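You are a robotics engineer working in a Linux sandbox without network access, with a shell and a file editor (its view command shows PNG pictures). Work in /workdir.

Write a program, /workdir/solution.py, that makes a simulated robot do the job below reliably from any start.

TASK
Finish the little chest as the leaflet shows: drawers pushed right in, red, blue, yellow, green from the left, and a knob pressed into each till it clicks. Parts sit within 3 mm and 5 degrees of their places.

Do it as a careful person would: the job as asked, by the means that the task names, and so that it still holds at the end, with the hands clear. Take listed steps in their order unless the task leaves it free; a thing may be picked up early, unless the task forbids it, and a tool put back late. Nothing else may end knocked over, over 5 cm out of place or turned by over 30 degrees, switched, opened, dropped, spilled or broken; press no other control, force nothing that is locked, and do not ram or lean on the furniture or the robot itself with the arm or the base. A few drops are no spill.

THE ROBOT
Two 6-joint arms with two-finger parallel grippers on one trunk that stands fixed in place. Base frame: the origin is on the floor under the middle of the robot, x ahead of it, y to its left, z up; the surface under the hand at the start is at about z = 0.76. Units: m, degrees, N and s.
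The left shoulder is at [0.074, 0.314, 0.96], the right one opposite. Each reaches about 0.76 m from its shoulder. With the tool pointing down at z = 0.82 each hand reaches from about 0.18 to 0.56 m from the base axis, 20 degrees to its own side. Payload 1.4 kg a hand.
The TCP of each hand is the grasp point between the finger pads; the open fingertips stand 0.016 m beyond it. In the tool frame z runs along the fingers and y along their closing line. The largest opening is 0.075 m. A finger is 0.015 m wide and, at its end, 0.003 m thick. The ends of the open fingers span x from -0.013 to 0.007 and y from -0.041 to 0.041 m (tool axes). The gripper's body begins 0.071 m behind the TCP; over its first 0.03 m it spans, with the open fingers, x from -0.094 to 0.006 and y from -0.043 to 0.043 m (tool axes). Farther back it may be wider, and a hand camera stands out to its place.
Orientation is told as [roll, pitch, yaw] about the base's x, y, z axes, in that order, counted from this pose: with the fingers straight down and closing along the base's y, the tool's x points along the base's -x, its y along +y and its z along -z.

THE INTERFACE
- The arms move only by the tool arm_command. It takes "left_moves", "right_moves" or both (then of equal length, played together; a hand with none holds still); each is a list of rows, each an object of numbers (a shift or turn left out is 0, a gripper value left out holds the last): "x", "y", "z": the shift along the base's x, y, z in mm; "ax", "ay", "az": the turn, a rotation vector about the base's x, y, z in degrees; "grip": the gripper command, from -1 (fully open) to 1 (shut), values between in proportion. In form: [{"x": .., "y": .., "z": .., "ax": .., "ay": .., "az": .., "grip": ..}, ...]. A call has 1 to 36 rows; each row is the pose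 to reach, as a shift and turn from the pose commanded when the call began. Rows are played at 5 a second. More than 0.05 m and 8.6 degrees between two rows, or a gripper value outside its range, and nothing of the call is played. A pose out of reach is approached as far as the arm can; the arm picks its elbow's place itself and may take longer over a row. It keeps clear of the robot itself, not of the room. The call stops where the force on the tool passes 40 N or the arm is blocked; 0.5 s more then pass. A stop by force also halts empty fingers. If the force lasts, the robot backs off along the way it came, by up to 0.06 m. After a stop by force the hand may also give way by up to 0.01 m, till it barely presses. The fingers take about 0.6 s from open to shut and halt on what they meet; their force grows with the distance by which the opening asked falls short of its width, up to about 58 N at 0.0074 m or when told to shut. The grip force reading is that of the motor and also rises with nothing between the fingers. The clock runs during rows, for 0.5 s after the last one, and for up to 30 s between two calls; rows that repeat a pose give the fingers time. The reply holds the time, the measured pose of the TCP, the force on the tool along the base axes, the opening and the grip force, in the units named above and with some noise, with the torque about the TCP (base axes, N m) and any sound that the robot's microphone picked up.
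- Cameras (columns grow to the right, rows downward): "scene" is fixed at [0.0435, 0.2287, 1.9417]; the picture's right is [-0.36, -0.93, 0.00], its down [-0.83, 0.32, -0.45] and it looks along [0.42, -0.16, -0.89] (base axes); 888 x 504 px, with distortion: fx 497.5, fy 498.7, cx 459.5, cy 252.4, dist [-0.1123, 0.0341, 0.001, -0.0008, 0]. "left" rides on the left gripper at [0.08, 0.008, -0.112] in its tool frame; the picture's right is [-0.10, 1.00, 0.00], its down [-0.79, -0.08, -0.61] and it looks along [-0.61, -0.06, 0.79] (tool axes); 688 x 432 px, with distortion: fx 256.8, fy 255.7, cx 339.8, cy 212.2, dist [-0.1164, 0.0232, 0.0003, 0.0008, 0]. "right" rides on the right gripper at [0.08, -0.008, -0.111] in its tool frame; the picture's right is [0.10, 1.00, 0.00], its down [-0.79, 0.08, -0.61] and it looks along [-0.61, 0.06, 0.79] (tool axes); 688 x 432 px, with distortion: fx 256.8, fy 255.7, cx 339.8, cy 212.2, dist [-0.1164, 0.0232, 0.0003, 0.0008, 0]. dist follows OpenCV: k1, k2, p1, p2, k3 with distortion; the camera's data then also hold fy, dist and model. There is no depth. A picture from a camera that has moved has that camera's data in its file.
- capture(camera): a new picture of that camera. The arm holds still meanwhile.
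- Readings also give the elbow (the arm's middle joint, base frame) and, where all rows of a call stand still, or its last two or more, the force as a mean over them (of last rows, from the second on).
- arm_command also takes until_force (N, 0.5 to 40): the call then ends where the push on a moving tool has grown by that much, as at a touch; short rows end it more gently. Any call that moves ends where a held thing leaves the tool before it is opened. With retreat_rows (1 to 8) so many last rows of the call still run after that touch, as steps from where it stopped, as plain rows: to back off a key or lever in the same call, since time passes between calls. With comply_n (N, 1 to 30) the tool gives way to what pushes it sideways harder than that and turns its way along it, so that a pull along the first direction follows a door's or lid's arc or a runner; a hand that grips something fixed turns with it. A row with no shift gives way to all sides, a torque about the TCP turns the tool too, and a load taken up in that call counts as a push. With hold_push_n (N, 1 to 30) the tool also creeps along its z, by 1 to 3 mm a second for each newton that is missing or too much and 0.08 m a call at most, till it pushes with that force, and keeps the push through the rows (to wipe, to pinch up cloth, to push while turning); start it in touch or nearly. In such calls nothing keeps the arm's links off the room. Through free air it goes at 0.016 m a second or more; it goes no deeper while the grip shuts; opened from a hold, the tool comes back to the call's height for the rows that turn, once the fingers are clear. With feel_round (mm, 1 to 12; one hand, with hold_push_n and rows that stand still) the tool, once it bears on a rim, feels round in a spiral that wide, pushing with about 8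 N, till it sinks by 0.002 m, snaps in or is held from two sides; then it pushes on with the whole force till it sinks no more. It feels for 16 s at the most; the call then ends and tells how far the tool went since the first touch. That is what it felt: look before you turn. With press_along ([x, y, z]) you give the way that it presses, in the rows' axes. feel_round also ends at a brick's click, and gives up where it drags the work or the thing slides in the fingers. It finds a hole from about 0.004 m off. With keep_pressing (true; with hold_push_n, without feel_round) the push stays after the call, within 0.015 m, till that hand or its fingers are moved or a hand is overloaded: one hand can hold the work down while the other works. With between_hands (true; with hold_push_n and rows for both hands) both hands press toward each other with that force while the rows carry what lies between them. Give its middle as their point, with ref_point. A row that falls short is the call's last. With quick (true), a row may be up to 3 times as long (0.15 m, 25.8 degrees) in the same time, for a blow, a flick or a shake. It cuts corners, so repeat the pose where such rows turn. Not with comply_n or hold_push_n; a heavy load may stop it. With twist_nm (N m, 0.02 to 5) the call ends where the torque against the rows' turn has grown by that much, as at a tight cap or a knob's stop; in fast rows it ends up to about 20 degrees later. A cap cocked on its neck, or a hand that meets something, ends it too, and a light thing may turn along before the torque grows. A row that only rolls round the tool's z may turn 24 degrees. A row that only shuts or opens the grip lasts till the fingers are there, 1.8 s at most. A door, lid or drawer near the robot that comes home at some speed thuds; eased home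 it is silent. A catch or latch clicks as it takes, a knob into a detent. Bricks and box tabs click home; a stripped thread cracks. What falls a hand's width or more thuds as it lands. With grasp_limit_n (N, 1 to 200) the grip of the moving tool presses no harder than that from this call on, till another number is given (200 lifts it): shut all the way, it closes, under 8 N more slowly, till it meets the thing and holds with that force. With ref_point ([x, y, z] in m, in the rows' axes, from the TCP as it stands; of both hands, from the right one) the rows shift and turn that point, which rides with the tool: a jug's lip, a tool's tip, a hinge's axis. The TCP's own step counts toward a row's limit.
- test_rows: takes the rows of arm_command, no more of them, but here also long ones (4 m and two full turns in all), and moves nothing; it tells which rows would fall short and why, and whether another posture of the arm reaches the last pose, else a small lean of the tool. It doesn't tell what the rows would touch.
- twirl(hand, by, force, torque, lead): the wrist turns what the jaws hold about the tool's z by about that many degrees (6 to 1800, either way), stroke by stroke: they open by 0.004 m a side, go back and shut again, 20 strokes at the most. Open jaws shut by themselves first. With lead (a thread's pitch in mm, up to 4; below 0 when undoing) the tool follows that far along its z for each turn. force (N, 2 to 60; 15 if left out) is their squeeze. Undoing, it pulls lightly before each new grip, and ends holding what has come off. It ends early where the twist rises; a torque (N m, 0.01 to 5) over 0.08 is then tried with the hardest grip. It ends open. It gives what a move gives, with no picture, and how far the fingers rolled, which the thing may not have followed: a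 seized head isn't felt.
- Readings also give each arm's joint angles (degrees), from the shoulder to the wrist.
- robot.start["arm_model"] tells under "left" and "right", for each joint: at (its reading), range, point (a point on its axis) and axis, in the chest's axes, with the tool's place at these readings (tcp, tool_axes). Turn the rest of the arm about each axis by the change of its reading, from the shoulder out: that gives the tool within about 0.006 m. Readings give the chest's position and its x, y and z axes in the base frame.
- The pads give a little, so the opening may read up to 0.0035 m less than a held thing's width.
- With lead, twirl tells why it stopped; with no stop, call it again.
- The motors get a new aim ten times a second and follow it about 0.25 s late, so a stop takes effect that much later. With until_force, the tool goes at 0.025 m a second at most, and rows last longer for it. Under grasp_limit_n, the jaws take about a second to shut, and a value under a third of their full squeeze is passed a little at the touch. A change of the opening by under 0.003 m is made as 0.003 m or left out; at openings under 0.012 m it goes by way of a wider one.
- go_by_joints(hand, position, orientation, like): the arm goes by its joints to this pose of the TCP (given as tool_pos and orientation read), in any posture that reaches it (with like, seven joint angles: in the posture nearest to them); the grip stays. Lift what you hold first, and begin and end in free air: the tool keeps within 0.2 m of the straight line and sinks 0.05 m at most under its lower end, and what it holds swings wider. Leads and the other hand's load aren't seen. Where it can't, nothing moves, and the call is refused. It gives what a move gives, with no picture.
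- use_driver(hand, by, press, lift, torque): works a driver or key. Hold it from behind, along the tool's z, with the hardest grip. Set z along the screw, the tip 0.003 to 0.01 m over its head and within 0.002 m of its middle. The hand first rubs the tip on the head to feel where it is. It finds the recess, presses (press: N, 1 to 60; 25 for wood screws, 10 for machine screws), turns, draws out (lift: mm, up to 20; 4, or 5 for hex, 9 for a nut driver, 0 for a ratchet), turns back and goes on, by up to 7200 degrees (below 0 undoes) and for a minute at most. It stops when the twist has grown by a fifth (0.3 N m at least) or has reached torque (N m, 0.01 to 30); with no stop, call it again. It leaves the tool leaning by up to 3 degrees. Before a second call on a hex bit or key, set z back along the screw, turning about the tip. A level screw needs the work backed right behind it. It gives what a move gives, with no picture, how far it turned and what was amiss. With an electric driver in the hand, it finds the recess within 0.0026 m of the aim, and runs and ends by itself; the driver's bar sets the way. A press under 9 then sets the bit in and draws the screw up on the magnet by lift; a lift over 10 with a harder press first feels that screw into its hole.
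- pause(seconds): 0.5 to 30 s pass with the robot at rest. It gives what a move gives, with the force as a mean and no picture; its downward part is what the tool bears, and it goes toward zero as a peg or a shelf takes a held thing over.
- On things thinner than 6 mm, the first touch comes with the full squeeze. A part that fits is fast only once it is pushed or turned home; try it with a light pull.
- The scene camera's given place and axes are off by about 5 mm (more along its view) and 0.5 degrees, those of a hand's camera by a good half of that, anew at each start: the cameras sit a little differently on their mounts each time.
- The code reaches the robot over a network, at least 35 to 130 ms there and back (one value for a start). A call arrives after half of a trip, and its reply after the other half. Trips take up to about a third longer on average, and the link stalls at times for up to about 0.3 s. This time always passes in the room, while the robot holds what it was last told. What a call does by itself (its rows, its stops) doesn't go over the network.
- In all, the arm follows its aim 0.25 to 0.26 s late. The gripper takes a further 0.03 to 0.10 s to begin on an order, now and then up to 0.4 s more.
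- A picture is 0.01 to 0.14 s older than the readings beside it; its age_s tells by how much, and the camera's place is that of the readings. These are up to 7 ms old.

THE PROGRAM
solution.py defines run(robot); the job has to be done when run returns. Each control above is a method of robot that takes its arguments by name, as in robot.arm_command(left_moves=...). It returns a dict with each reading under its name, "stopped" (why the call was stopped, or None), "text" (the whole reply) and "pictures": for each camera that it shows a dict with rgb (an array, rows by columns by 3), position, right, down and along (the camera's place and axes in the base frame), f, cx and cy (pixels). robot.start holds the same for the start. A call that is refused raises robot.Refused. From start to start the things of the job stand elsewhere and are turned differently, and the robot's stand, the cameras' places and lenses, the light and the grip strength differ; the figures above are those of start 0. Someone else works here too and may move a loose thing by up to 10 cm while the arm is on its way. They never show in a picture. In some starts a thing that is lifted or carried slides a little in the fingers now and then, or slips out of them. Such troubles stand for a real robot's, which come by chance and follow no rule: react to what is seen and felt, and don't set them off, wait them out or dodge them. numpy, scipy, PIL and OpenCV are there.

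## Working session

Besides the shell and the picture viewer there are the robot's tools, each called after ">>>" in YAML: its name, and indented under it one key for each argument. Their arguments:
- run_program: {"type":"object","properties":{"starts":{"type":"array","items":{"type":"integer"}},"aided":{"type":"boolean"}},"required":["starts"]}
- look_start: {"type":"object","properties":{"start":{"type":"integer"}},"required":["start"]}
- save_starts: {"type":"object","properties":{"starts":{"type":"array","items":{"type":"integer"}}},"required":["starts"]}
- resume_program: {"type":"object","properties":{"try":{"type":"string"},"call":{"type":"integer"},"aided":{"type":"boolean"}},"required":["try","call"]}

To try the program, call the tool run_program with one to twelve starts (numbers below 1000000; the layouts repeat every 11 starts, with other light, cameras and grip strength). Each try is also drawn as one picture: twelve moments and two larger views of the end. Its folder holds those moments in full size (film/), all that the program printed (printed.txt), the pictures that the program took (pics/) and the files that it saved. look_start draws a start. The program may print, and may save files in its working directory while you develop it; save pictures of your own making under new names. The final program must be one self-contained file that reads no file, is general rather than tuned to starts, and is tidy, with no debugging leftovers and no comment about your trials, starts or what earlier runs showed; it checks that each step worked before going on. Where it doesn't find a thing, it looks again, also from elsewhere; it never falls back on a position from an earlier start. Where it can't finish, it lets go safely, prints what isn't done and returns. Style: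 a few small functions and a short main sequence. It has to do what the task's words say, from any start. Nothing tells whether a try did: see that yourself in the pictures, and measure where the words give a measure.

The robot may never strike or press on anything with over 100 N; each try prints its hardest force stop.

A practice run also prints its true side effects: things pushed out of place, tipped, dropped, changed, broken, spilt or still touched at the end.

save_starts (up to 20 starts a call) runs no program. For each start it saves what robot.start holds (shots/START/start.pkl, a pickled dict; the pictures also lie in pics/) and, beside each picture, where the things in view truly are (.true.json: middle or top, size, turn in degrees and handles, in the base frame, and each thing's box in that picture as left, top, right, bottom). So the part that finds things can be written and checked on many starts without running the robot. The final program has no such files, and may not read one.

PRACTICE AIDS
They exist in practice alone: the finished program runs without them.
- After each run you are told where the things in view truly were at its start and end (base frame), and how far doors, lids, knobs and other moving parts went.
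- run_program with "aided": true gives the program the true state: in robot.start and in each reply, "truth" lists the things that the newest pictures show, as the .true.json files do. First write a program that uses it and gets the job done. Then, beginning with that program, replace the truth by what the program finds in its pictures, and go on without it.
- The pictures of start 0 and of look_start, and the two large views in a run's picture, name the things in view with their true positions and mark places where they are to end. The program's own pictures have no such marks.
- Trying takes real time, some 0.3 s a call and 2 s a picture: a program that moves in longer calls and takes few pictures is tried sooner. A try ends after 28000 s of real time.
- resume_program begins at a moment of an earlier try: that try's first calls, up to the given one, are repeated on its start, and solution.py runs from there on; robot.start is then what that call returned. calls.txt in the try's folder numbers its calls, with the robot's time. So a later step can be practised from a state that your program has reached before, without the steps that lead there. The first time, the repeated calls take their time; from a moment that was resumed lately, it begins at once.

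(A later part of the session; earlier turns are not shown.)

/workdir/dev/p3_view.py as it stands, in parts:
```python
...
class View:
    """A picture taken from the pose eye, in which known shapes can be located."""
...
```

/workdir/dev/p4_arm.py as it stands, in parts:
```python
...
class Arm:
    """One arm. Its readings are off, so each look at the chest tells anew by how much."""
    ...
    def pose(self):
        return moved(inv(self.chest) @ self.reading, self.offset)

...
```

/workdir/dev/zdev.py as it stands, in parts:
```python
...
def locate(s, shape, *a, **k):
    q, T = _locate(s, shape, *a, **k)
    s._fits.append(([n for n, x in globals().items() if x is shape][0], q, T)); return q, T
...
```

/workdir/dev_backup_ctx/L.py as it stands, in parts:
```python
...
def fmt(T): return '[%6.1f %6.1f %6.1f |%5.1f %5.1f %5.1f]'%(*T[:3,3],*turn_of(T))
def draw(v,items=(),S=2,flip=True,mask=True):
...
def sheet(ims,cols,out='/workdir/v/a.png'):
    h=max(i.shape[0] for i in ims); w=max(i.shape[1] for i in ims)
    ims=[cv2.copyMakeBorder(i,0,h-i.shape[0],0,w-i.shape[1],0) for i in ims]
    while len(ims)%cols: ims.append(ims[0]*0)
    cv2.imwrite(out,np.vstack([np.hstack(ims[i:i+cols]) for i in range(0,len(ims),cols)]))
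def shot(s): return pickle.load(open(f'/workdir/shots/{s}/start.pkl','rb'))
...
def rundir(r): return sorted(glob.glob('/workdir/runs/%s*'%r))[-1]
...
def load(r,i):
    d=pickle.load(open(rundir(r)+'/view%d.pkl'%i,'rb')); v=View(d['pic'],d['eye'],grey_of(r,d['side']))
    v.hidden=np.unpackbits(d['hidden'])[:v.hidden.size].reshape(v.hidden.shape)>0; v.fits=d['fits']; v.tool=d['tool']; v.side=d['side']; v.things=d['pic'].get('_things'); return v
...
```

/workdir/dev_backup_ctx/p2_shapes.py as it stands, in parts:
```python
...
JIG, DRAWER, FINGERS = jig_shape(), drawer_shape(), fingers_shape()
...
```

>>> run_program:
  starts: [103,109,200,201,202,203,204,205]

```text
start 103: the program ran to its end; ended at 214 s after 92 calls; force stops 0; side effects: none; picture: runs/030_start103/film.png
truly, at the start (base frame, m): red drawer middle [0.418, -0.32, 0.821], turned -90.0 degrees; blue drawer middle [0.418, -0.405, 0.821], turned -90.0 degrees; yellow drawer middle [0.418, 0.08, 0.821], turned -90.0 degrees; green drawer middle [0.418, 0.165, 0.821], turned -90.0 degrees; drawer knob middle [0.518, 0.155, 0.832], turned -90.0 degrees; drawer knob middle [0.518, 0.09, 0.832], turned -90.0 degrees; drawer knob middle [0.518, -0.33, 0.832], turned -90.0 degrees; paint cup middle [0.57, 0.35, 0.79], turned -90.0 degrees; chest work board middle [0.455, -0.12, 0.805], turned -90.0 degrees; small chest middle [0.495, -0.12, 0.834], turned -90.0 degrees; mixing cup middle [0.582, 0.258, 0.795], turned -90.0 degrees; drying box door middle [0.651, -0.326, 0.887], turned to 0.0 degrees (shut 0.0, open 110.0); glue bowl middle [0.57, 0.465, 0.78], turned -90.0 degrees; bead bowl middle [0.7, 0.24, 0.783], turned -90.0 degrees; bead jar lid middle [0.72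, 0.36, 0.847], turned -90.0 degrees; bead jar middle [0.72, 0.36, 0.805], turned -90.0 degrees
truly, at the end (base frame, m): red drawer middle [0.487, -0.028, 0.839], turned -90.0 degrees; blue drawer middle [0.418, -0.405, 0.821], turned -90.0 degrees; yellow drawer middle [0.418, 0.08, 0.821], turned -90.0 degrees; green drawer middle [0.418, 0.165, 0.821], turned -90.0 degrees; drawer knob middle [0.518, 0.154, 0.832], turned -88.0 degrees; drawer knob middle [0.518, 0.089, 0.832], turned -88.0 degrees; drawer knob middle [0.518, -0.331, 0.832], turned -88.0 degrees; drawer knob middle [0.518, -0.396, 0.832], turned -88.0 degrees; drying box plug middle [0.57, -0.698, 0.92], turned -180.0 degrees; mixing cup middle [0.582, 0.258, 0.795], turned -90.0 degrees; paint cup middle [0.57, 0.35, 0.79], turned -90.0 degrees; drying box knob middle [0.644, -0.504, 0.84], turned to -35.0 degrees (shut -35.0, open 35.0); drying box cord middle [0.622, -0.64, 0.791]; glue bowl middle [0.57, 0.465, 0.78], turned -90.0 degrees; bead bowl middle [0.7, 0.24, 0.783], turned -90.0 degrees; small chest middle [0.495, -0.12, 0.834], turned -90.0 degrees
truly, parts that move: drying box door turns from 0 (shut) to 110 (open) degrees: 0 at the start, 0 to 0 on the way, 0 at the end; drying box knob turns from -35 (shut) to 35 (open) degrees: -35 at the start, -35 to -35 on the way, -35 at the end
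Trouble: giving up at the red drawer
Not done: red drawer, blue drawer, yellow drawer, green drawer, red knob, blue knob, yellow knob, green knob

start 109: the program ran to its end; ended at 509 s after 244 calls; force stops 0; side effects: none; picture: runs/030_start109/film.png
truly, at the start (base frame, m): red drawer middle [0.418, -0.22, 0.821], turned -90.0 degrees; blue drawer middle [0.418, -0.305, 0.821], turned -90.0 degrees; yellow drawer middle [0.418, 0.18, 0.821], turned -90.0 degrees; green drawer middle [0.418, 0.265, 0.821], turned -90.0 degrees; drawer knob middle [0.518, 0.255, 0.832], turned -90.0 degrees; drawer knob middle [0.518, -0.23, 0.832], turned -90.0 degrees; drawer knob middle [0.518, -0.295, 0.832], turned -90.0 degrees; mixing cup middle [0.582, 0.358, 0.795], turned -90.0 degrees; paint cup middle [0.57, 0.45, 0.79], turned -90.0 degrees; drying box door middle [0.651, -0.226, 0.887], turned to 0.0 degrees (shut 0.0, open 110.0); chest work board middle [0.455, -0.02, 0.805], turned -90.0 degrees; small chest middle [0.495, -0.02, 0.834], turned -90.0 degrees; bead bowl middle [0.7, 0.34, 0.783], turned -90.0 degrees; glue bowl middle [0.57, 0.565, 0.78], turned -90.0 degrees; drying box plug middle [0.57, -0.598, 0.92], turned -180.0 degrees; drying box cord middle [0.622, -0.54, 0.791]
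truly, at the end (base frame, m): red drawer middle [0.493, 0.073, 0.839], turned -90.0 degrees; blue drawer middle [0.493, 0.011, 0.839], turned -90.0 degrees; yellow drawer middle [0.493, -0.05, 0.839], turned -90.0 degrees; green drawer middle [0.493, -0.111, 0.839], turned -90.0 degrees; drawer knob middle [0.453, 0.011, 0.839], turned -90.0 degrees; drawer knob middle [0.453, 0.073, 0.839], turned -90.0 degrees; drawer knob middle [0.453, -0.111, 0.839], turned -90.0 degrees; drawer knob middle [0.453, -0.05, 0.839], turned -90.0 degrees; drying box plug middle [0.57, -0.598, 0.92], turned -180.0 degrees; paint cup middle [0.57, 0.45, 0.79], turned -90.0 degrees; mixing cup middle [0.582, 0.358, 0.795], turned -90.0 degrees; glue bowl middle [0.57, 0.565, 0.78], turned -90.0 degrees; drying box knob middle [0.644, -0.404, 0.84], turned to -35.0 degrees (shut -35.0, open 35.0); drying box cord middle [0.622, -0.54, 0.791]; 34 mm flat brush middle [0.328, 0.752, 0.774], turned -155.0 degrees; drying box door middle [0.651, -0.226, 0.887], turned to 0.0 degrees (shut 0.0, open 110.0)
truly, parts that move: drying box door turns from 0 (shut) to 110 (open) degrees: 0 at the start, 0 to 0 on the way, 0 at the end; drying box knob turns from -35 (shut) to 35 (open) degrees: -35 at the start, -35 to -35 on the way, -35 at the end; press plate slides from 0 (shut) to 14 (open) mm: -0 at the start, -0 to -0 on the way, -0 at the end; press ram slides from 0 (shut) to 36 (open) mm: 0 at the start, 0 to 0 on the way, 0 at the end
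The chest is finished.

start 200: the program ran to its end; ended at 494 s after 241 calls; force stops 0; side effects: none; picture: runs/030_start200/film.png
truly, at the start (base frame, m): red drawer middle [0.418, -0.12, 0.821], turned -90.0 degrees; blue drawer middle [0.418, -0.205, 0.821], turned -90.0 degrees; yellow drawer middle [0.418, 0.28, 0.821], turned -90.0 degrees; green drawer middle [0.418, 0.365, 0.821], turned -90.0 degrees; drawer knob middle [0.518, 0.355, 0.832], turned -90.0 degrees; drawer knob middle [0.518, 0.29, 0.832], turned -90.0 degrees; drawer knob middle [0.518, -0.13, 0.832], turned -90.0 degrees; drawer knob middle [0.518, -0.195, 0.832], turned -90.0 degrees; drying box knob middle [0.644, -0.304, 0.84], turned to -35.0 degrees (shut -35.0, open 35.0); drying box plug middle [0.57, -0.498, 0.92], turned -180.0 degrees; drying box cord middle [0.622, -0.44, 0.791]; paint cup middle [0.57, 0.55, 0.79], turned -90.0 degrees; drying box door middle [0.651, -0.126, 0.887], turned to 0.0 degrees (shut 0.0, open 110.0); 34 mm flat brush middle [0.328, 0.852, 0.774], turned -155.0 degrees; glue bowl middle [0.57, 0.665, 0.78], turned -90.0 degrees; mixing cup middle [0.582, 0.458, 0.795], turned -90.0 degrees
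truly, at the end (base frame, m): red drawer middle [0.493, 0.172, 0.839], turned -90.0 degrees; blue drawer middle [0.493, 0.111, 0.839], turned -90.0 degrees; yellow drawer middle [0.493, 0.05, 0.839], turned -90.0 degrees; green drawer middle [0.493, -0.011, 0.839], turned -90.0 degrees; drawer knob middle [0.453, 0.111, 0.839], turned -90.0 degrees; drawer knob middle [0.453, 0.172, 0.839], turned -90.0 degrees; drawer knob middle [0.453, -0.011, 0.839], turned -90.0 degrees; drawer knob middle [0.453, 0.05, 0.839], turned -90.0 degrees; drying box plug middle [0.57, -0.498, 0.92], turned -180.0 degrees; paint cup middle [0.57, 0.55, 0.79], turned -90.0 degrees; mixing cup middle [0.582, 0.458, 0.795], turned -90.0 degrees; glue bowl middle [0.57, 0.665, 0.78], turned -90.0 degrees; drying box knob middle [0.644, -0.304, 0.84], turned to -35.0 degrees (shut -35.0, open 35.0); drying box cord middle [0.622, -0.44, 0.791]; bead jar lid middle [0.72, 0.56, 0.847], turned -90.0 degrees; bead bowl middle [0.7, 0.44, 0.783], turned -90.0 degrees
truly, parts that move: drying box knob turns from -35 (shut) to 35 (open) degrees: -35 at the start, -35 to -35 on the way, -35 at the end; drying box door turns from 0 (shut) to 110 (open) degrees: 0 at the start, 0 to 0 on the way, 0 at the end
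The chest is finished.

start 201: the program ran to its end; ended at 520 s after 245 calls; force stops 0; side effects: none; picture: runs/030_start201/film.png
truly, at the start (base frame, m): red drawer middle [0.418, -0.27, 0.821], turned -90.0 degrees; blue drawer middle [0.418, -0.355, 0.821], turned -90.0 degrees; yellow drawer middle [0.418, 0.13, 0.821], turned -90.0 degrees; green drawer middle [0.418, 0.215, 0.821], turned -90.0 degrees; drawer knob middle [0.518, 0.205, 0.832], turned -90.0 degrees; drawer knob middle [0.518, 0.14, 0.832], turned -90.0 degrees; drawer knob middle [0.518, -0.28, 0.832], turned -90.0 degrees; drawer knob middle [0.518, -0.345, 0.832], turned -90.0 degrees; mixing cup middle [0.582, 0.308, 0.795], turned -90.0 degrees; paint cup middle [0.57, 0.4, 0.79], turned -90.0 degrees; drying box plug middle [0.57, -0.648, 0.92], turned -180.0 degrees; glue bowl middle [0.57, 0.515, 0.78], turned -90.0 degrees; bead bowl middle [0.7, 0.29, 0.783], turned -90.0 degrees; drying box cord middle [0.622, -0.59, 0.791]; bead jar lid middle [0.72, 0.41, 0.847], turned -90.0 degrees; bead jar middle [0.72, 0.41, 0.805], turned -90.0 degrees
truly, at the end (base frame, m): red drawer middle [0.493, 0.021, 0.839], turned -90.0 degrees; blue drawer middle [0.493, -0.04, 0.839], turned -90.0 degrees; yellow drawer middle [0.493, -0.1, 0.839], turned -90.0 degrees; green drawer middle [0.493, -0.161, 0.839], turned -90.0 degrees; drawer knob middle [0.453, -0.04, 0.839], turned -90.0 degrees; drawer knob middle [0.453, 0.021, 0.839], turned -90.0 degrees; drawer knob middle [0.453, -0.161, 0.839], turned -90.0 degrees; drawer knob middle [0.453, -0.1, 0.839], turned -90.0 degrees; drying box plug middle [0.57, -0.648, 0.92], turned -180.0 degrees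; paint cup middle [0.57, 0.4, 0.79], turned -90.0 degrees; mixing cup middle [0.582, 0.308, 0.795], turned -90.0 degrees; glue bowl middle [0.57, 0.515, 0.78], turned -90.0 degrees; drying box knob middle [0.644, -0.454, 0.84], turned to -35.0 degrees (shut -35.0, open 35.0); drying box cord middle [0.622, -0.59, 0.791]; bead jar lid middle [0.72, 0.41, 0.847], turned -90.0 degrees; bead bowl middle [0.7, 0.29, 0.783], turned -90.0 degrees
truly, parts that move: drying box knob turns from -35 (shut) to 35 (open) degrees: -35 at the start, -35 to -35 on the way, -35 at the end; drying box door turns from 0 (shut) to 110 (open) degrees: 0 at the start, 0 to 0 on the way, 0 at the end
The chest is finished.

start 202: the program ran to its end; ended at 455 s after 221 calls; force stops 0; side effects: none; picture: runs/030_start202/film.png
truly, at the start (base frame, m): red drawer middle [0.418, -0.32, 0.821], turned -90.0 degrees; blue drawer middle [0.418, -0.405, 0.821], turned -90.0 degrees; yellow drawer middle [0.418, 0.08, 0.821], turned -90.0 degrees; green drawer middle [0.418, 0.165, 0.821], turned -90.0 degrees; drawer knob middle [0.518, 0.155, 0.832], turned -90.0 degrees; drawer knob middle [0.518, 0.09, 0.832], turned -90.0 degrees; drawer knob middle [0.518, -0.33, 0.832], turned -90.0 degrees; drawer knob middle [0.518, -0.395, 0.832], turned -90.0 degrees; paint cup middle [0.57, 0.35, 0.79], turned -90.0 degrees; chest work board middle [0.455, -0.12, 0.805], turned -90.0 degrees; small chest middle [0.495, -0.12, 0.834], turned -90.0 degrees; mixing cup middle [0.582, 0.258, 0.795], turned -90.0 degrees; drying box door middle [0.651, -0.326, 0.887], turned to 0.0 degrees (shut 0.0, open 110.0); glue bowl middle [0.57, 0.465, 0.78], turned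 -90.0 degrees; drying box knob middle [0.644, -0.504, 0.84], turned to -35.0 degrees (shut -35.0, open 35.0); bead bowl middle [0.7, 0.24, 0.783], turned -90.0 degrees
truly, at the end (base frame, m): red drawer middle [0.493, -0.029, 0.839], turned -90.0 degrees; blue drawer middle [0.493, -0.09, 0.839], turned -90.0 degrees; yellow drawer middle [0.493, -0.15, 0.839], turned -90.0 degrees; green drawer middle [0.493, -0.211, 0.839], turned -90.0 degrees; drawer knob middle [0.453, -0.09, 0.839], turned -90.0 degrees; drawer knob middle [0.453, -0.029, 0.839], turned -90.0 degrees; drawer knob middle [0.453, -0.211, 0.839], turned -90.0 degrees; drawer knob middle [0.453, -0.15, 0.839], turned -90.0 degrees; drying box plug middle [0.57, -0.698, 0.92], turned -180.0 degrees; paint cup middle [0.57, 0.35, 0.79], turned -90.0 degrees; mixing cup middle [0.582, 0.258, 0.795], turned -90.0 degrees; glue bowl middle [0.57, 0.465, 0.78], turned -90.0 degrees; drying box knob middle [0.644, -0.504, 0.84], turned to -35.0 degrees (shut -35.0, open 35.0); drying box cord middle [0.622, -0.64, 0.791]; bead jar lid middle [0.72, 0.36, 0.847], turned -90.0 degrees; 34 mm flat brush middle [0.328, 0.652, 0.774], turned -155.0 degrees
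truly, parts that move: drying box door turns from 0 (shut) to 110 (open) degrees: 0 at the start, 0 to 0 on the way, 0 at the end; drying box knob turns from -35 (shut) to 35 (open) degrees: -35 at the start, -35 to -35 on the way, -35 at the end
The chest is finished.

start 203: the program ran to its end; ended at 440 s after 225 calls; force stops 0; side effects: none; picture: runs/030_start203/film.png
truly, at the start (base frame, m): red drawer middle [0.468, -0.32, 0.821], turned -90.0 degrees; blue drawer middle [0.468, -0.405, 0.821], turned -90.0 degrees; yellow drawer middle [0.468, 0.08, 0.821], turned -90.0 degrees; green drawer middle [0.468, 0.165, 0.821], turned -90.0 degrees; drawer knob middle [0.568, 0.155, 0.832], turned -90.0 degrees; drawer knob middle [0.568, 0.09, 0.832], turned -90.0 degrees; drawer knob middle [0.568, -0.33, 0.832], turned -90.0 degrees; drawer knob middle [0.568, -0.395, 0.832], turned -90.0 degrees; paint cup middle [0.62, 0.35, 0.79], turned -90.0 degrees; mixing cup middle [0.632, 0.258, 0.795], turned -90.0 degrees; glue bowl middle [0.62, 0.465, 0.78], turned -90.0 degrees; drying box plug middle [0.62, -0.698, 0.92], turned -180.0 degrees; 34 mm flat brush middle [0.378, 0.652, 0.774], turned -155.0 degrees; bead bowl middle [0.75, 0.24, 0.783], turned -90.0 degrees; bead jar lid middle [0.77, 0.36, 0.847], turned -90.0 degrees; bead jar middle [0.77, 0.36, 0.805], turned -90.0 degrees
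truly, at the end (base frame, m): red drawer middle [0.543, -0.028, 0.839], turned -90.0 degrees; blue drawer middle [0.543, -0.09, 0.839], turned -90.0 degrees; yellow drawer middle [0.543, -0.15, 0.839], turned -90.0 degrees; green drawer middle [0.543, -0.212, 0.839], turned -90.0 degrees; drawer knob middle [0.503, -0.09, 0.839], turned -90.0 degrees; drawer knob middle [0.503, -0.028, 0.839], turned -90.0 degrees; drawer knob middle [0.503, -0.212, 0.839], turned -90.0 degrees; drawer knob middle [0.503, -0.15, 0.839], turned -90.0 degrees; drying box plug middle [0.62, -0.698, 0.92], turned -180.0 degrees; paint cup middle [0.62, 0.35, 0.79], turned -90.0 degrees; mixing cup middle [0.632, 0.258, 0.795], turned -90.0 degrees; glue bowl middle [0.62, 0.465, 0.78], turned -90.0 degrees; drying box knob middle [0.694, -0.504, 0.84], turned to -35.0 degrees (shut -35.0, open 35.0); drying box cord middle [0.672, -0.64, 0.791]; bead jar lid middle [0.77, 0.36, 0.847], turned -90.0 degrees; 34 mm flat brush middle [0.378, 0.652, 0.774], turned -155.0 degrees
truly, parts that move: drying box knob turns from -35 (shut) to 35 (open) degrees: -35 at the start, -35 to -35 on the way, -35 at the end; drying box door turns from 0 (shut) to 110 (open) degrees: 0 at the start, 0 to 0 on the way, 0 at the end
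The chest is finished.

start 204: the program ran to its end; ended at 470 s after 207 calls; force stops 0; side effects: none; picture: runs/030_start204/film.png
truly, at the start (base frame, m): red drawer middle [0.468, -0.22, 0.821], turned -90.0 degrees; blue drawer middle [0.468, -0.305, 0.821], turned -90.0 degrees; yellow drawer middle [0.468, 0.18, 0.821], turned -90.0 degrees; green drawer middle [0.468, 0.265, 0.821], turned -90.0 degrees; drawer knob middle [0.568, 0.255, 0.832], turned -90.0 degrees; drawer knob middle [0.568, 0.19, 0.832], turned -90.0 degrees; drawer knob middle [0.568, -0.23, 0.832], turned -90.0 degrees; drawer knob middle [0.568, -0.295, 0.832], turned -90.0 degrees; mixing cup middle [0.632, 0.358, 0.795], turned -90.0 degrees; paint cup middle [0.62, 0.45, 0.79], turned -90.0 degrees; drying box door middle [0.701, -0.226, 0.887], turned to 0.0 degrees (shut 0.0, open 110.0); drying box knob middle [0.694, -0.404, 0.84], turned to -35.0 degrees (shut -35.0, open 35.0); chest work board middle [0.505, -0.02, 0.805], turned -90.0 degrees; small chest middle [0.545, -0.02, 0.834], turned -90.0 degrees; glue bowl middle [0.62, 0.565, 0.78], turned -90.0 degrees; drying box plug middle [0.62, -0.598, 0.92], turned -180.0 degrees
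truly, at the end (base frame, m): red drawer middle [0.543, 0.072, 0.839], turned -90.0 degrees; blue drawer middle [0.543, 0.01, 0.839], turned -90.0 degrees; yellow drawer middle [0.543, -0.051, 0.839], turned -90.0 degrees; green drawer middle [0.543, -0.112, 0.839], turned -90.0 degrees; drawer knob middle [0.503, 0.01, 0.839], turned -90.0 degrees; drawer knob middle [0.503, 0.072, 0.839], turned -90.0 degrees; drawer knob middle [0.503, -0.112, 0.839], turned -90.0 degrees; drawer knob middle [0.503, -0.051, 0.839], turned -90.0 degrees; drying box plug middle [0.62, -0.598, 0.92], turned -180.0 degrees; paint cup middle [0.62, 0.45, 0.79], turned -90.0 degrees; mixing cup middle [0.632, 0.358, 0.795], turned -90.0 degrees; glue bowl middle [0.62, 0.565, 0.78], turned -90.0 degrees; drying box knob middle [0.694, -0.404, 0.84], turned to -35.0 degrees (shut -35.0, open 35.0); drying box cord middle [0.672, -0.54, 0.791]; bead jar lid middle [0.77, 0.46, 0.847], turned -90.0 degrees; 34 mm flat brush middle [0.378, 0.752, 0.774], turned -155.0 degrees
truly, parts that move: drying box door turns from 0 (shut) to 110 (open) degrees: 0 at the start, 0 to 0 on the way, 0 at the end; drying box knob turns from -35 (shut) to 35 (open) degrees: -35 at the start, -35 to -35 on the way, -35 at the end
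Trouble: the red drawer is not where it was
The chest is finished.

start 205: the program ran to its end; ended at 474 s after 228 calls; force stops 0; side effects: none; picture: runs/030_start205/film.png
truly, at the start (base frame, m): red drawer middle [0.418, -0.22, 0.821], turned -90.0 degrees; blue drawer middle [0.418, -0.305, 0.821], turned -90.0 degrees; yellow drawer middle [0.418, 0.18, 0.821], turned -90.0 degrees; green drawer middle [0.418, 0.265, 0.821], turned -90.0 degrees; drawer knob middle [0.518, 0.255, 0.832], turned -90.0 degrees; drawer knob middle [0.518, 0.19, 0.832], turned -90.0 degrees; drawer knob middle [0.518, -0.23, 0.832], turned -90.0 degrees; drawer knob middle [0.518, -0.295, 0.832], turned -90.0 degrees; mixing cup middle [0.582, 0.358, 0.795], turned -90.0 degrees; paint cup middle [0.57, 0.45, 0.79], turned -90.0 degrees; drying box door middle [0.651, -0.226, 0.887], turned to 0.0 degrees (shut 0.0, open 110.0); drying box knob middle [0.644, -0.404, 0.84], turned to -35.0 degrees (shut -35.0, open 35.0); chest work board middle [0.455, -0.02, 0.805], turned -90.0 degrees; small chest middle [0.495, -0.02, 0.834], turned -90.0 degrees; bead bowl middle [0.7, 0.34, 0.783], turned -90.0 degrees; glue bowl middle [0.57, 0.565, 0.78], turned -90.0 degrees
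truly, at the end (base frame, m): red drawer middle [0.493, 0.071, 0.839], turned -90.0 degrees; blue drawer middle [0.493, 0.01, 0.839], turned -90.0 degrees; yellow drawer middle [0.493, -0.051, 0.839], turned -90.0 degrees; green drawer middle [0.493, -0.111, 0.839], turned -90.0 degrees; drawer knob middle [0.453, 0.01, 0.839], turned -90.0 degrees; drawer knob middle [0.453, 0.071, 0.839], turned -90.0 degrees; drawer knob middle [0.453, -0.111, 0.839], turned -90.0 degrees; drawer knob middle [0.453, -0.051, 0.839], turned -90.0 degrees; drying box plug middle [0.57, -0.598, 0.92], turned -180.0 degrees; paint cup middle [0.57, 0.45, 0.79], turned -90.0 degrees; mixing cup middle [0.582, 0.358, 0.795], turned -90.0 degrees; glue bowl middle [0.57, 0.565, 0.78], turned -90.0 degrees; drying box knob middle [0.644, -0.404, 0.84], turned to -35.0 degrees (shut -35.0, open 35.0); drying box cord middle [0.622, -0.54, 0.791]; bead jar lid middle [0.72, 0.46, 0.847], turned -90.0 degrees; 34 mm flat brush middle [0.328, 0.752, 0.774], turned -155.0 degrees
truly, parts that move: drying box door turns from 0 (shut) to 110 (open) degrees: 0 at the start, 0 to 0 on the way, 0 at the end; drying box knob turns from -35 (shut) to 35 (open) degrees: -35 at the start, -35 to -35 on the way, -35 at the end
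The chest is finished.
```

```bash
cd /workdir/runs/030_start103; head -120 log.txt | cut -c1-190
```

```text
  #1 t2 l n4 [ 396.4  302.5  934.6 |  0.3   0.2  -0.1] w75.1 F[-0.4 -0.7 -1.2]   
      miss [-1.2  0.1 -0.6  0.   0.3 -0.1]
  #2 t3 r n4 [ 397.5 -302.9  929.4 | -0.4   0.1  -0.1] w75.1 F[-0.6 -0.5 -1.2]   
      miss [-0.7  0.  -0.4  0.   0.4 -0.1]
    = find_chest [ 474.6 -228.5  800.1 |  0.0   0.0   0.7]
  #4 t21 l n10 [ -90.0  450.8  140.4 |  0.1 -20.3  -0.3] w75.1 F[ 2.4 -0.3  0.3]   
      miss [ 0.   0.8  0.4  0.1 -0.3 -0.3]
  #5 t25 r n16 [-110.1  169.3  110.0 |  0.1 -35.2  -0.2] w75.1 F[-1.1 -1.8  0.3]   
      miss [-0.1 -0.7 -0.   0.1 -0.2 -0.1]
  #6 view3 r q0.79 [ -86.4   53.4  101.7 |  0.6 -34.1  -3.4] moved by [  23.7 -116.    -8.3    0.5    1.    -2.9]
    = fit_drawer (0.00, [ -35.0   91.8   39.3 |  0.0   0.0   0.0])
    = fit_bay (0.00, [   0.6   91.8   39.3 |  0.0   0.0   0.0])
    = fit_drawer (0.71, [ -73.6 -201.2   21.5 |  0.2   0.1   0.4])
    = fit_drawer (0.66, [ -73.7 -201.1   21.6 |  0.2   0.0   0.6])
    = fit_drawer (0.67, [ -73.5 -201.3   21.3 |  0.2   0.1   0.1])
    = find_drawer [ -73.6 -201.2   21.5 |  0.2   0.1   0.4]
    = fit_drawer (0.00, [ -35.0   30.6   39.3 | -0.0  -0.0  -0.0])
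    = fit_bay (0.00, [ -35.0   30.6   39.3 | -0.0  -0.0  -0.0])
    = fit_drawer (0.00, [ -35.0  -30.6   39.3 |  0.0   0.0   0.0])
    = fit_bay (0.00, [   0.6  -30.6   39.3 |  0.0   0.0   0.0])
    = fit_drawer (0.76, [ -74.4  200.1   22.0 |  0.2   0.2   0.3])
    = fit_drawer (0.71, [ -74.4  200.1   22.0 |  0.2   0.3   0.4])
    = fit_drawer (0.71, [ -74.5  200.0   22.1 |  0.2   0.2   0.2])
    = find_drawer [ -74.4  200.1   22.0 |  0.2   0.2   0.3]
    = fit_drawer (0.00, [ -35.0  -91.8   39.3 |  0.0   0.0   0.0])
    = fit_bay (0.00, [   0.6  -91.8   39.3 |  0.0   0.0   0.0])
    = fit_drawer (0.73, [ -73.3  286.6   21.1 |  0.0   0.4   0.3])
    = fit_drawer (0.68, [ -73.3  286.6   21.1 |  0.0   0.4   0.4])
    = fit_drawer (0.68, [ -73.4  286.5   21.2 |  0.0   0.4   0.2])
    = find_drawer [ -73.3  286.6   21.1 |  0.0   0.4   0.3]
  #7 t40 r n15 [-109.0 -170.0  111.4 |  0.0 -35.3  -0.1] w75.1 F[1.8 0.5 0. ]   
      miss [ 1.  -0.   1.4  0.  -0.3 -0.1]
  #8 view4 r q0.81 [-109.2 -164.7  112.8 |  2.2 -34.3  -1.6] moved by [-0.2  5.3  1.4  1.8  0.9 -0.2]
    = fit_drawer (0.00, [ -35.0   91.8   39.3 |  0.0   0.0   0.0])
    = fit_bay (0.00, [   0.6   91.8   39.3 |  0.0   0.0   0.0])
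    = fit_drawer (0.84, [ -73.7 -200.4   21.7 | -0.1   0.1  -0.1])
    = fit_drawer (0.80, [ -73.7 -200.4   21.7 | -0.1   0.1  -0.1])
    = fit_drawer (0.54, [ -72.6 -200.3   21.4 | -0.1  -0.1  -3.7])
    = find_drawer [ -73.7 -200.4   21.7 | -0.1   0.1  -0.1]
    = fit_drawer (0.00, [ -31.4   30.6   39.3 | -0.0  -0.0   0.0])
    = fit_bay (0.00, [ -31.4   30.6   39.3 | -0.0  -0.0   0.0])
    = fit_drawer (0.77, [ -73.1 -286.2   21.1 | -0.1   0.3  -0.0])
    = fit_drawer (0.73, [ -73.1 -286.3   21.2 | -0.1   0.2   0.2])
    = fit_drawer (0.73, [ -73.1 -286.1   21.2 | -0.1   0.3  -0.2])
    = find_drawer [ -73.1 -286.2   21.1 | -0.1   0.3  -0.0]
    = fit_drawer (0.00, [ -35.0  -30.6   39.3 |  0.0   0.0   0.0])
    = fit_bay (0.00, [   0.6  -30.6   39.3 |  0.0   0.0   0.0])
    = fit_drawer (0.61, [ -75.6  199.7   21.3 | -0.2   0.2   2.1])
    = fit_drawer (0.56, [ -77.9  198.6   21.8 | -0.0   0.0   6.6])
    = fit_drawer (0.45, [ -74.5  211.7   21.5 | -0.1  -0.0 -21.9])
    = find_drawer [ -75.6  199.7   21.3 | -0.2   0.2   2.1]
    = fit_drawer (0.00, [ -35.0  -91.8   39.3 |  0.0   0.0   0.0])
    = fit_bay (0.00, [   0.6  -91.8   39.3 |  0.0   0.0   0.0])
> mount (Bench, red, False)
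> move_drawer (Bench, red)
> take_drawer (right, red, [ -73.7 -200.4   21.7 | -0.1   0.1  -0.1])
  #9 t48 r n7 [ -91.5 -200.3   67.8 |  0.1 -31.6   0.1] w68.0 F[-0.1  0.5  0.4]   
      miss [-1.8  0.1 -2.9  0.1  0.4  0.3]
  #10 view5 r q0.77 [ -91.9 -199.0   68.0 |  0.4 -31.5  -0.3] moved by [-0.4  1.3  0.2  0.3  0.1 -0.2]
    = fit_drawer (0.88, [ -74.4 -200.2   22.2 | -0.0   0.4  -0.0])
  #11 t51 r n4 [ -72.7 -199.3   21.9 | -0.2 -31.3   0.3] w68.0 F[-0.4 -0.2  1. ]   
      miss [-2.4  0.9 -4.3 -0.2  0.7  0.2]
  #12 view6 r q0.76 [ -73.0 -199.0   21.6 | -0.1 -31.6   0.3] moved by [-0.3  0.3 -0.2  0.1 -0.2  0.1]
    = fit_drawer (0.79, [ -74.4 -200.5   22.1 |  0.1   0.9   0.1])
  #13 t54 r n3 [ -66.8 -200.7   29.5 | -0.3 -32.7   0.4] w68.0 F[ 0.6 -0.2 -1.5]   
      miss [ 3.6 -0.2  3.4 -0.3 -0.7  0.1]
  #14 view7 r q0.75 [ -66.8 -201.0   29.3 | -0.2 -32.7   0.3] moved by [ 0.  -0.2 -0.2  0.1  0.  -0.1]
    = fit_drawer (0.78, [ -74.4 -200.5   22.1 | -0.0   0.7  -0.0])
  #15 t56 r n3 [ -70.7 -200.7   26.3 |  0.1 -32.0  -0.3] w68.0 F[ 1.3 -0.8  0.3]   
      miss [-0.3 -0.2  0.2  0.1  0.  -0.2]
  #16 view8 r q0.77 [ -70.5 -200.6   27.2 |  0.1 -31.6  -0.3] moved by [0.2 0.1 0.9 0.1 0.4 0. ]
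    = fit_drawer (0.78, [ -74.3 -200.4   22.1 | -0.1   1.2  -0.2])
  #17 t59 r n2 [ -70.7 -200.8   26.9 |  0.1 -31.7  -0.4] w53.3 F[0.3 0.8 0.9]   
< take_drawer [ -74.3 -200.7   22.1 | -0.1   1.2  -0.2]
  #18 t64 r n21 [ -77.3   92.0   43.5 | -0.1 -32.8   0.4] w53.3 F[-2.7 -4.   0.2]   
      miss [-0.8  0.2 -0.7 -0.3  0.   0.5]
> insert_drawer (right, red)
  #19 view9 r q0.74 [ -77.2   84.3   43.0 | -2.9 -33.7   2.1] moved by [ 0.1 -7.7 -0.5 -2.3 -1.   0.1]
    = see_held [ -81.4   84.9   38.4 | -2.5  -0.9   0.5]
line miss [10.4  6.3  2.1  2.5  0.9 -0.5]
  #20 t66 r n5 [ -65.9   90.0   46.1 | -0.0 -33.0  -0.2] w53.3 F[-2.  -2.1 -1.5]   
      miss [ 0.8 -1.   0.1 -0.1 -0.1 -0.2]
  #21 view10 r q0.77 [ -65.9   90.7   45.9 | -0.1 -32.8  -0.3] moved by [-0.   0.7 -0.3 -0.1  0.1 -0.1]
    = see_held [ -70.0   91.7   41.3 | -0.2   0.8  -0.3]
line miss [-1.   0.5  1.1  0.2 -0.8  0.3]
  #22 t73 r n24 [ -45.4   90.8   44.7 | -0.1 -32.6  -0.1] w53.3 F[-3.3 -3.  -0.1]   
      miss [-0.5  0.2 -1.2  0.   0.3  0.2]
depth 16.458268537522578
  #23 t74 r n3 [ -36.2   90.6   43.8 |  0.0 -33.4  -0.1] w53.3 F[-2.4 -2.   0. ]   
      miss [-0.2 -0.3 -0.1 -0.1  0.3 -0.1]
  #24 t76 r n2 [ -35.6   90.7   43.5 | -0.1 -33.5  -0.1] w68.2 F[-1.9 -1.2 -0.1]   
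  #25 t77 r n3 [ -56.4   91.8   76.8 |  0.4 -33.6  -0.4] w68.2 F[ 3.   3.  -0.7]   
      miss [ 1.3  1.  -0.1  0.4 -0.1 -0.1]
< insert_drawer [ -40.3   91.6   39.2 | -0.1   0.3  -0.1]
> push_drawer (Bench, red)
  #26 t81 r n17 [ -70.1   89.7   38.1 | -0.8 -55.0   0.3] w32.2 F[-0.9 -1.3  1.7]   
      miss [ 0.8 -2.1  0.8 -0.4  0.  -0.3]
  #27 view11 r q0.66 [ -68.6   90.6   40.8 |  1.1 -55.5   0.1] moved by [ 1.5  1.   2.7  1.1 -0.6  1.3]
  #28 t84 r n10 [ -13.2   93.6   38.7 |  0.7 -55.1  -0.2] w32.2 F[-2.8 -2.6  0.2]   
      miss [ 0.4  1.8  1.4  0.4 -0.1  0.4]
  #29 t86 r n8 [ -68.3   92.1   69.9 |  0.5 -40.3  -0.8] w32.2 F[ 0.3 -0.3 -3. ]   
      miss [ 1.7  0.3 -0.1  0.4 -0.3 -0.5]
  #30 t88 r n3 [ -71.4   91.9   69.1 | -0.5 -39.7   0.8] w75.1 F[ 1.3  0.9 -0.8]   
      miss [-1.4  0.1 -0.9 -0.4  0.3  0.5]
  #31 view12 r q0.76 [ -72.3   90.2   67.4 | -1.2 -39.4   0.2] moved by [-0.9 -1.6 -1.7 -0.6  0.3 -1.1]
    = fit_drawer (0.53, [  -6.6   91.7   39.4 | -0.0   0.0   0.0])
    = fit_bay (0.86, [  -6.1   91.7   39.2 | -0.0   0.0   0.0])
    = fit_head (0.13, [ -23.1   91.6   38.5 | -0.0   0.0   0.0])
> push_drawer (Bench, red)
  #32 t93 r n15 [ -36.2   93.6   38.7 |  0.8 -55.1  -0.7] w32.0 F[-1.6 -1.5  0.1]   
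      miss [ 0.5  1.8  1.4  0.5 -0.1 -0. ]
  #33 view13 r q0.65 [ -34.8   94.5   40.6 |  2.2 -55.2  -1.1] moved by [ 1.4  1.   1.9  0.8 -0.1  0.7]
  #34 t97 r n6 [ -12.6   91.5   37.6 | -0.3 -55.1   0.3] w32.0 F[-2.3 -1.   0.5]   
      miss [ 1.  -0.3  0.3 -0.2 -0.1  0. ]
  #35 t99 r n8 [ -67.2   90.4   69.5 | -0.0 -39.9  -0.2] w32.0 F[ 0.3  1.1 -0.8]   
      miss [ 2.8 -1.4 -0.5 -0.   0.1 -0.2]
  #36 t100 r n3 [ -69.2   91.5   70.0 | -0.0 -40.0  -0.1] w75.1 F[1.7 1.4 0.6]   
      miss [ 0.8 -0.3 -0.  -0.   0.  -0.1]
  #37 view14 r q0.76 [ -71.3   90.7   68.9 | -0.8 -39.9  -0.1] moved by [-2.  -0.8 -1.1 -0.6  0.1 -0.5]
    = fit_drawer (0.53, [  -6.4   91.6   39.3 |  0.0  -0.2   0.0])
```

```bash
cd /workdir/dev; cat > t7.py <<'EOF'
from L import *
st=pickle.load(open(rundir('030_start103')+'/start.pkl','rb'))
class R: start=st
ims=[]
for side in ('left','right'):
    a=Arm(R,side); pic=st['pictures'][side]; v=View(pic,a.told_mount)
    q,T=v.locate(FINGERS, pose(), [3] * 3 + [0.06] * 3, pose()); print(side,q,fmt(T))
    ims.append(draw(v,[(FINGERS,T)],1.0,mask=False))
for i in (11,13):
    v=load('030_start103',i); ims.append(draw(v,[(JIG,np.eye(4)),(FINGERS,v.tool)],1.0))
sheet(ims,2)
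EOF
python t7.py; grep -A3 -E "> push_drawer" /workdir/runs/030_start103/log.txt | grep -c push; grep -E "fit_bay|n6|n10" /workdir/runs/030_start103/log.txt | tail -22 | cut -c1-150
```

```text
left 0.897850104786729 [  -5.3    0.6    0.0 |  0.0  -0.0   0.0]
right 0.4201024462493574 [   0.6   -0.3    0.5 | -0.0  -0.0   0.0]
11
  #28 t84 r n10 [ -13.2   93.6   38.7 |  0.7 -55.1  -0.2] w32.2 F[-2.8 -2.6  0.2]   
    = fit_bay (0.86, [  -6.1   91.7   39.2 | -0.0   0.0   0.0])
  #34 t97 r n6 [ -12.6   91.5   37.6 | -0.3 -55.1   0.3] w32.0 F[-2.3 -1.   0.5]   
    = fit_bay (0.90, [  -5.8   91.7   39.2 |  0.0  -0.0  -0.0])
  #40 t108 r n6 [ -13.3   91.6   36.6 | -0.7 -55.0   0.5] w32.6 F[-2.4 -2.1  1.5]   
    = fit_bay (0.83, [  -6.1   91.7   39.2 | -0.0   0.0   0.0])
  #46 t120 r n6 [ -14.1   92.2   37.9 | -0.1 -55.2   0.1] w32.0 F[-1.  -0.9  0.7]   
    = fit_bay (0.86, [  -5.9   91.9   39.2 | -0.0   0.0   0.0])
  #52 t131 r n6 [ -13.8   91.1   36.8 | -0.6 -54.7   0.3] w32.6 F[-2.5 -2.2 -0.4]   
    = fit_bay (0.88, [  -5.8   91.7   39.2 | -0.0   0.0  -0.0])
  #58 t143 r n6 [ -13.6   89.9   35.8 | -0.6 -55.1   0.2] w31.9 F[-2.6 -1.7  0.9]   
    = fit_bay (0.88, [  -5.8   91.7   39.2 | -0.0   0.0  -0.0])
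  #64 t155 r n6 [ -13.9   90.1   35.4 | -0.5 -54.8   0.1] w32.0 F[-1.3 -1.7  1.5]   
    = fit_bay (0.84, [  -5.6   91.8   39.2 | -0.0  -0.0   0.0])
  #70 t167 r n6 [ -13.8   93.3   37.7 |  0.3 -54.8  -0.2] w32.0 F[-4.  -2.9  1.4]   
    = fit_bay (0.85, [  -6.0   91.9   39.2 | -0.0  -0.0   0.0])
  #76 t179 r n6 [ -14.3   91.4   37.4 | -0.5 -54.8   0.3] w32.2 F[-1.6 -2.1  1. ]   
    = fit_bay (0.87, [  -5.9   91.8   39.2 | -0.0   0.0   0.0])
  #82 t190 r n6 [ -13.6   92.2   38.1 | -0.3 -55.2   0.0] w32.0 F[-1.2 -1.4  1. ]   
    = fit_bay (0.86, [  -5.9   91.7   39.1 |  0.0  -0.0  -0.0])
  #88 t202 r n6 [ -12.2   91.9   38.1 |  0.0 -55.0  -0.2] w31.7 F[-0.7 -1.5  0.5]   
    = fit_bay (0.86, [  -5.9   91.7   39.2 | -0.0  -0.0  -0.0])
```

View /workdir/v/a.png

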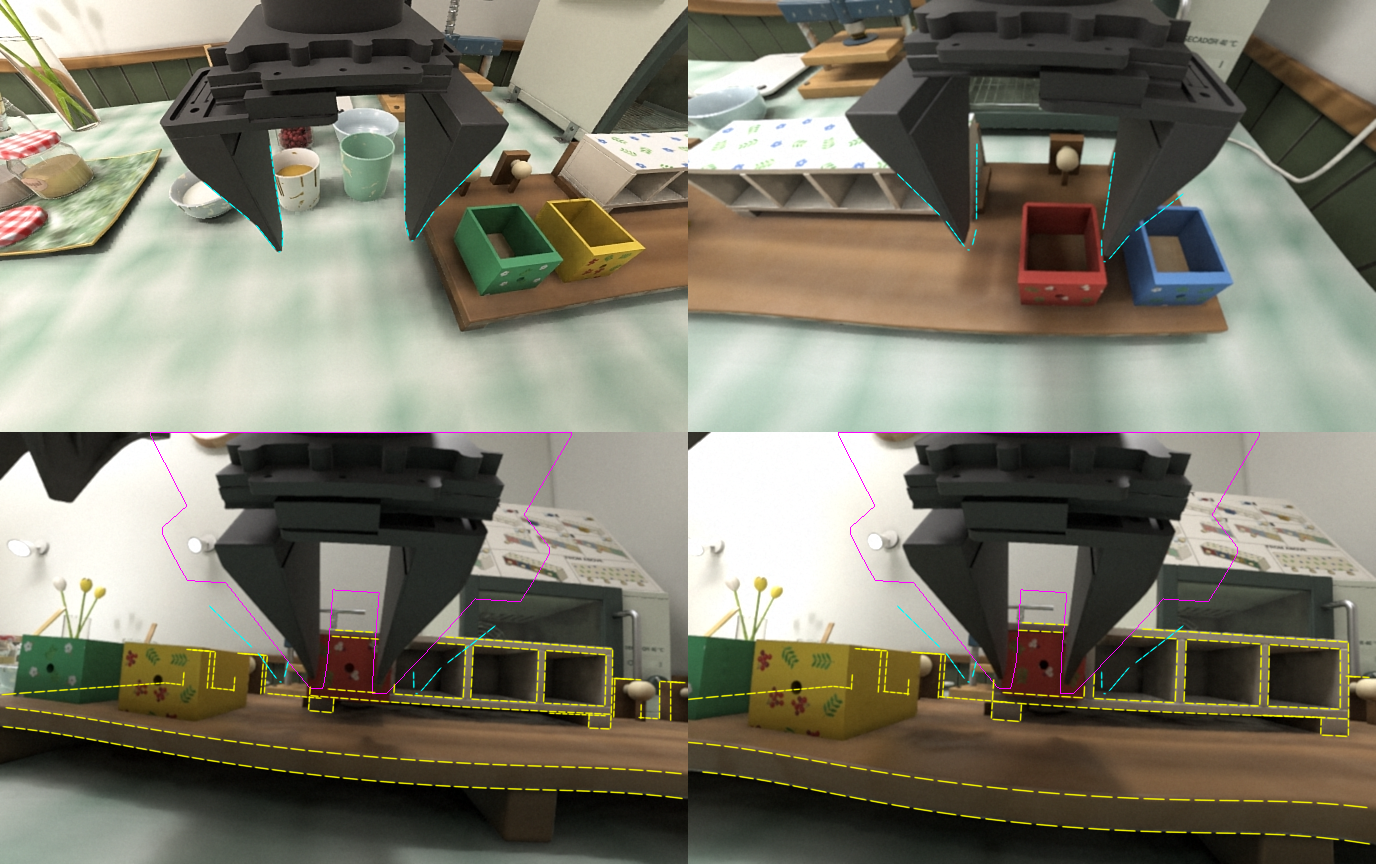

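```bash
cd /workdir/dev; cat > b9.py <<'EOF'
from L import *
S=(list(range(20))+list(range(100,140)))[int(sys.argv[1])::2]
for s in S:
    st=shot(s)
    class R: start=st
    for side in ('left','right'):
        a=Arm(R,side); pic=st['pictures'][side]; v=View(pic,a.told_mount)
        q,T=v.locate(FINGERS, pose(), [3] * 3 + [0.06] * 3, pose())
        al=a.told_mount[:3,2]
        F=[v.locate(FINGERS, pose(al*d), [4] * 3 + [0.06] * 3, pose()) for d in range(-18,19,6)]
        q2,T2=max(F,key=itemgetter(0))
        print(s,side,'%.2f'%q,T[:3,3],'%.2f'%q2,T2[:3,3],'cam',a.told_mount[:3,:3].T@T2[:3,3],'DIFF' if norm(T[:3,3]-T2[:3,3])>1.5 else '',flush=True)
EOF
export OMP_NUM_THREADS=1 OPENBLAS_NUM_THREADS=1; timeout 550 python b9.py 0 > a.out & timeout 550 python b9.py 1 > b.out; wait; cat a.out b.out > c.out; grep DIFF c.out; python - <<'EOF'
import re,numpy as np
R=[[float(x) for x in re.findall(r'-?\d+\.\d*',l)] for l in open('/workdir/dev/c.out')]
R=np.array(R); np.set_printoptions(precision=2,suppress=True)
print(len(R),'q old',np.percentile(R[:,0],[0,2,5,10,50]),'q new',np.percentile(R[:,4],[0,2,5,10,50]))
print('cam mean',R[:,8:].mean(0),'sd',R[:,8:].std(0),'max',abs(R[:,8:]).max(0))
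EOF
sort -k7,7 c.out | awk '{print}' | python -c "
import sys,re
L=[(float(re.findall(r'-?\d+\.\d*',l)[4]),l) for l in sys.stdin]
for q,l in sorted(L)[:8]: print(l,end='')"
```

```text
102 right 0.54 [-5.1  0.4 -0.8] 0.56 [-6.8  1.4  2.3] cam [0.7 4.1 6.1] DIFF
114 left 0.76 [-2.7 -2.4  2.8] 0.82 [-3.2 -2.5  4.3] cam [-2.1  0.1  5.5] DIFF
114 right 0.61 [-3.1  3.7  3.1] 0.75 [-5.1  4.4  8.1] cam [ 3.8 -0.6  9.8] DIFF
138 right 0.69 [ 0.1  3.6 -4.1] 0.75 [ 0.7  3.7 -5.6] cam [ 3.7  3.2 -4.7] DIFF
9 left 0.61 [ 4.2  0.4 -7.8] 0.80 [  5.    0.2 -10.4] cam [ -0.3   2.4 -11.3] DIFF
15 right 0.67 [-3.3 -0.7  1.1] 0.72 [-4.6 -0.1  3.8] cam [-0.6  1.3  5.8] DIFF
103 right 0.42 [ 0.6 -0.3  0.5] 0.66 [ 2.9  1.2 -9.8] cam [ 1.5  3.8 -9.4] DIFF
107 left 0.80 [-4.3 -1.3  5.5] 0.86 [-4.8 -1.4  7.3] cam [-0.9 -0.6  8.8] DIFF
113 left 0.70 [ 4.5 -0.3 -4.3] 0.79 [ 5.1 -0.4 -6.1] cam [-0.9 -0.3 -7.9] DIFF
133 left 0.79 [-4.1 -1.5  1. ] 0.84 [-4.6 -1.7  2.5] cam [-1.3  2.2  4.9] DIFF
120 q old [0.42 0.61 0.69 0.74 0.84] q new [0.56 0.69 0.75 0.76 0.85]
cam mean [-0.34  1.45  0.03] sd [2.12 1.8  3.89] max [ 5.9  5.3 11.3]
102 right 0.54 [-5.1  0.4 -0.8] 0.56 [-6.8  1.4  2.3] cam [0.7 4.1 6.1] DIFF
103 right 0.42 [ 0.6 -0.3  0.5] 0.66 [ 2.9  1.2 -9.8] cam [ 1.5  3.8 -9.4] DIFF
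124 right 0.67 [-3.   0.7 -1. ] 0.67 [-3.6  0.5 -1.9] cam [0.1 4.  0.7] 
15 right 0.67 [-3.3 -0.7  1.1] 0.72 [-4.6 -0.1  3.8] cam [-0.6  1.3  5.8] DIFF
136 right 0.74 [-0.2  0.3 -0.3] 0.74 [-0.2  0.3 -0.3] cam [ 0.3  0.4 -0.1] 
3 right 0.71 [ 2.6 -1.8 -5.3] 0.74 [ 2.8 -1.8 -6. ] cam [-1.5  1.3 -6.5] 
114 right 0.61 [-3.1  3.7  3.1] 0.75 [-5.1  4.4  8.1] cam [ 3.8 -0.6  9.8] DIFF
132 right 0.74 [-2.8  0.5 -1.3] 0.75 [-2.8  0.5 -1.5] cam [0.3 3.2 0.5] 
```

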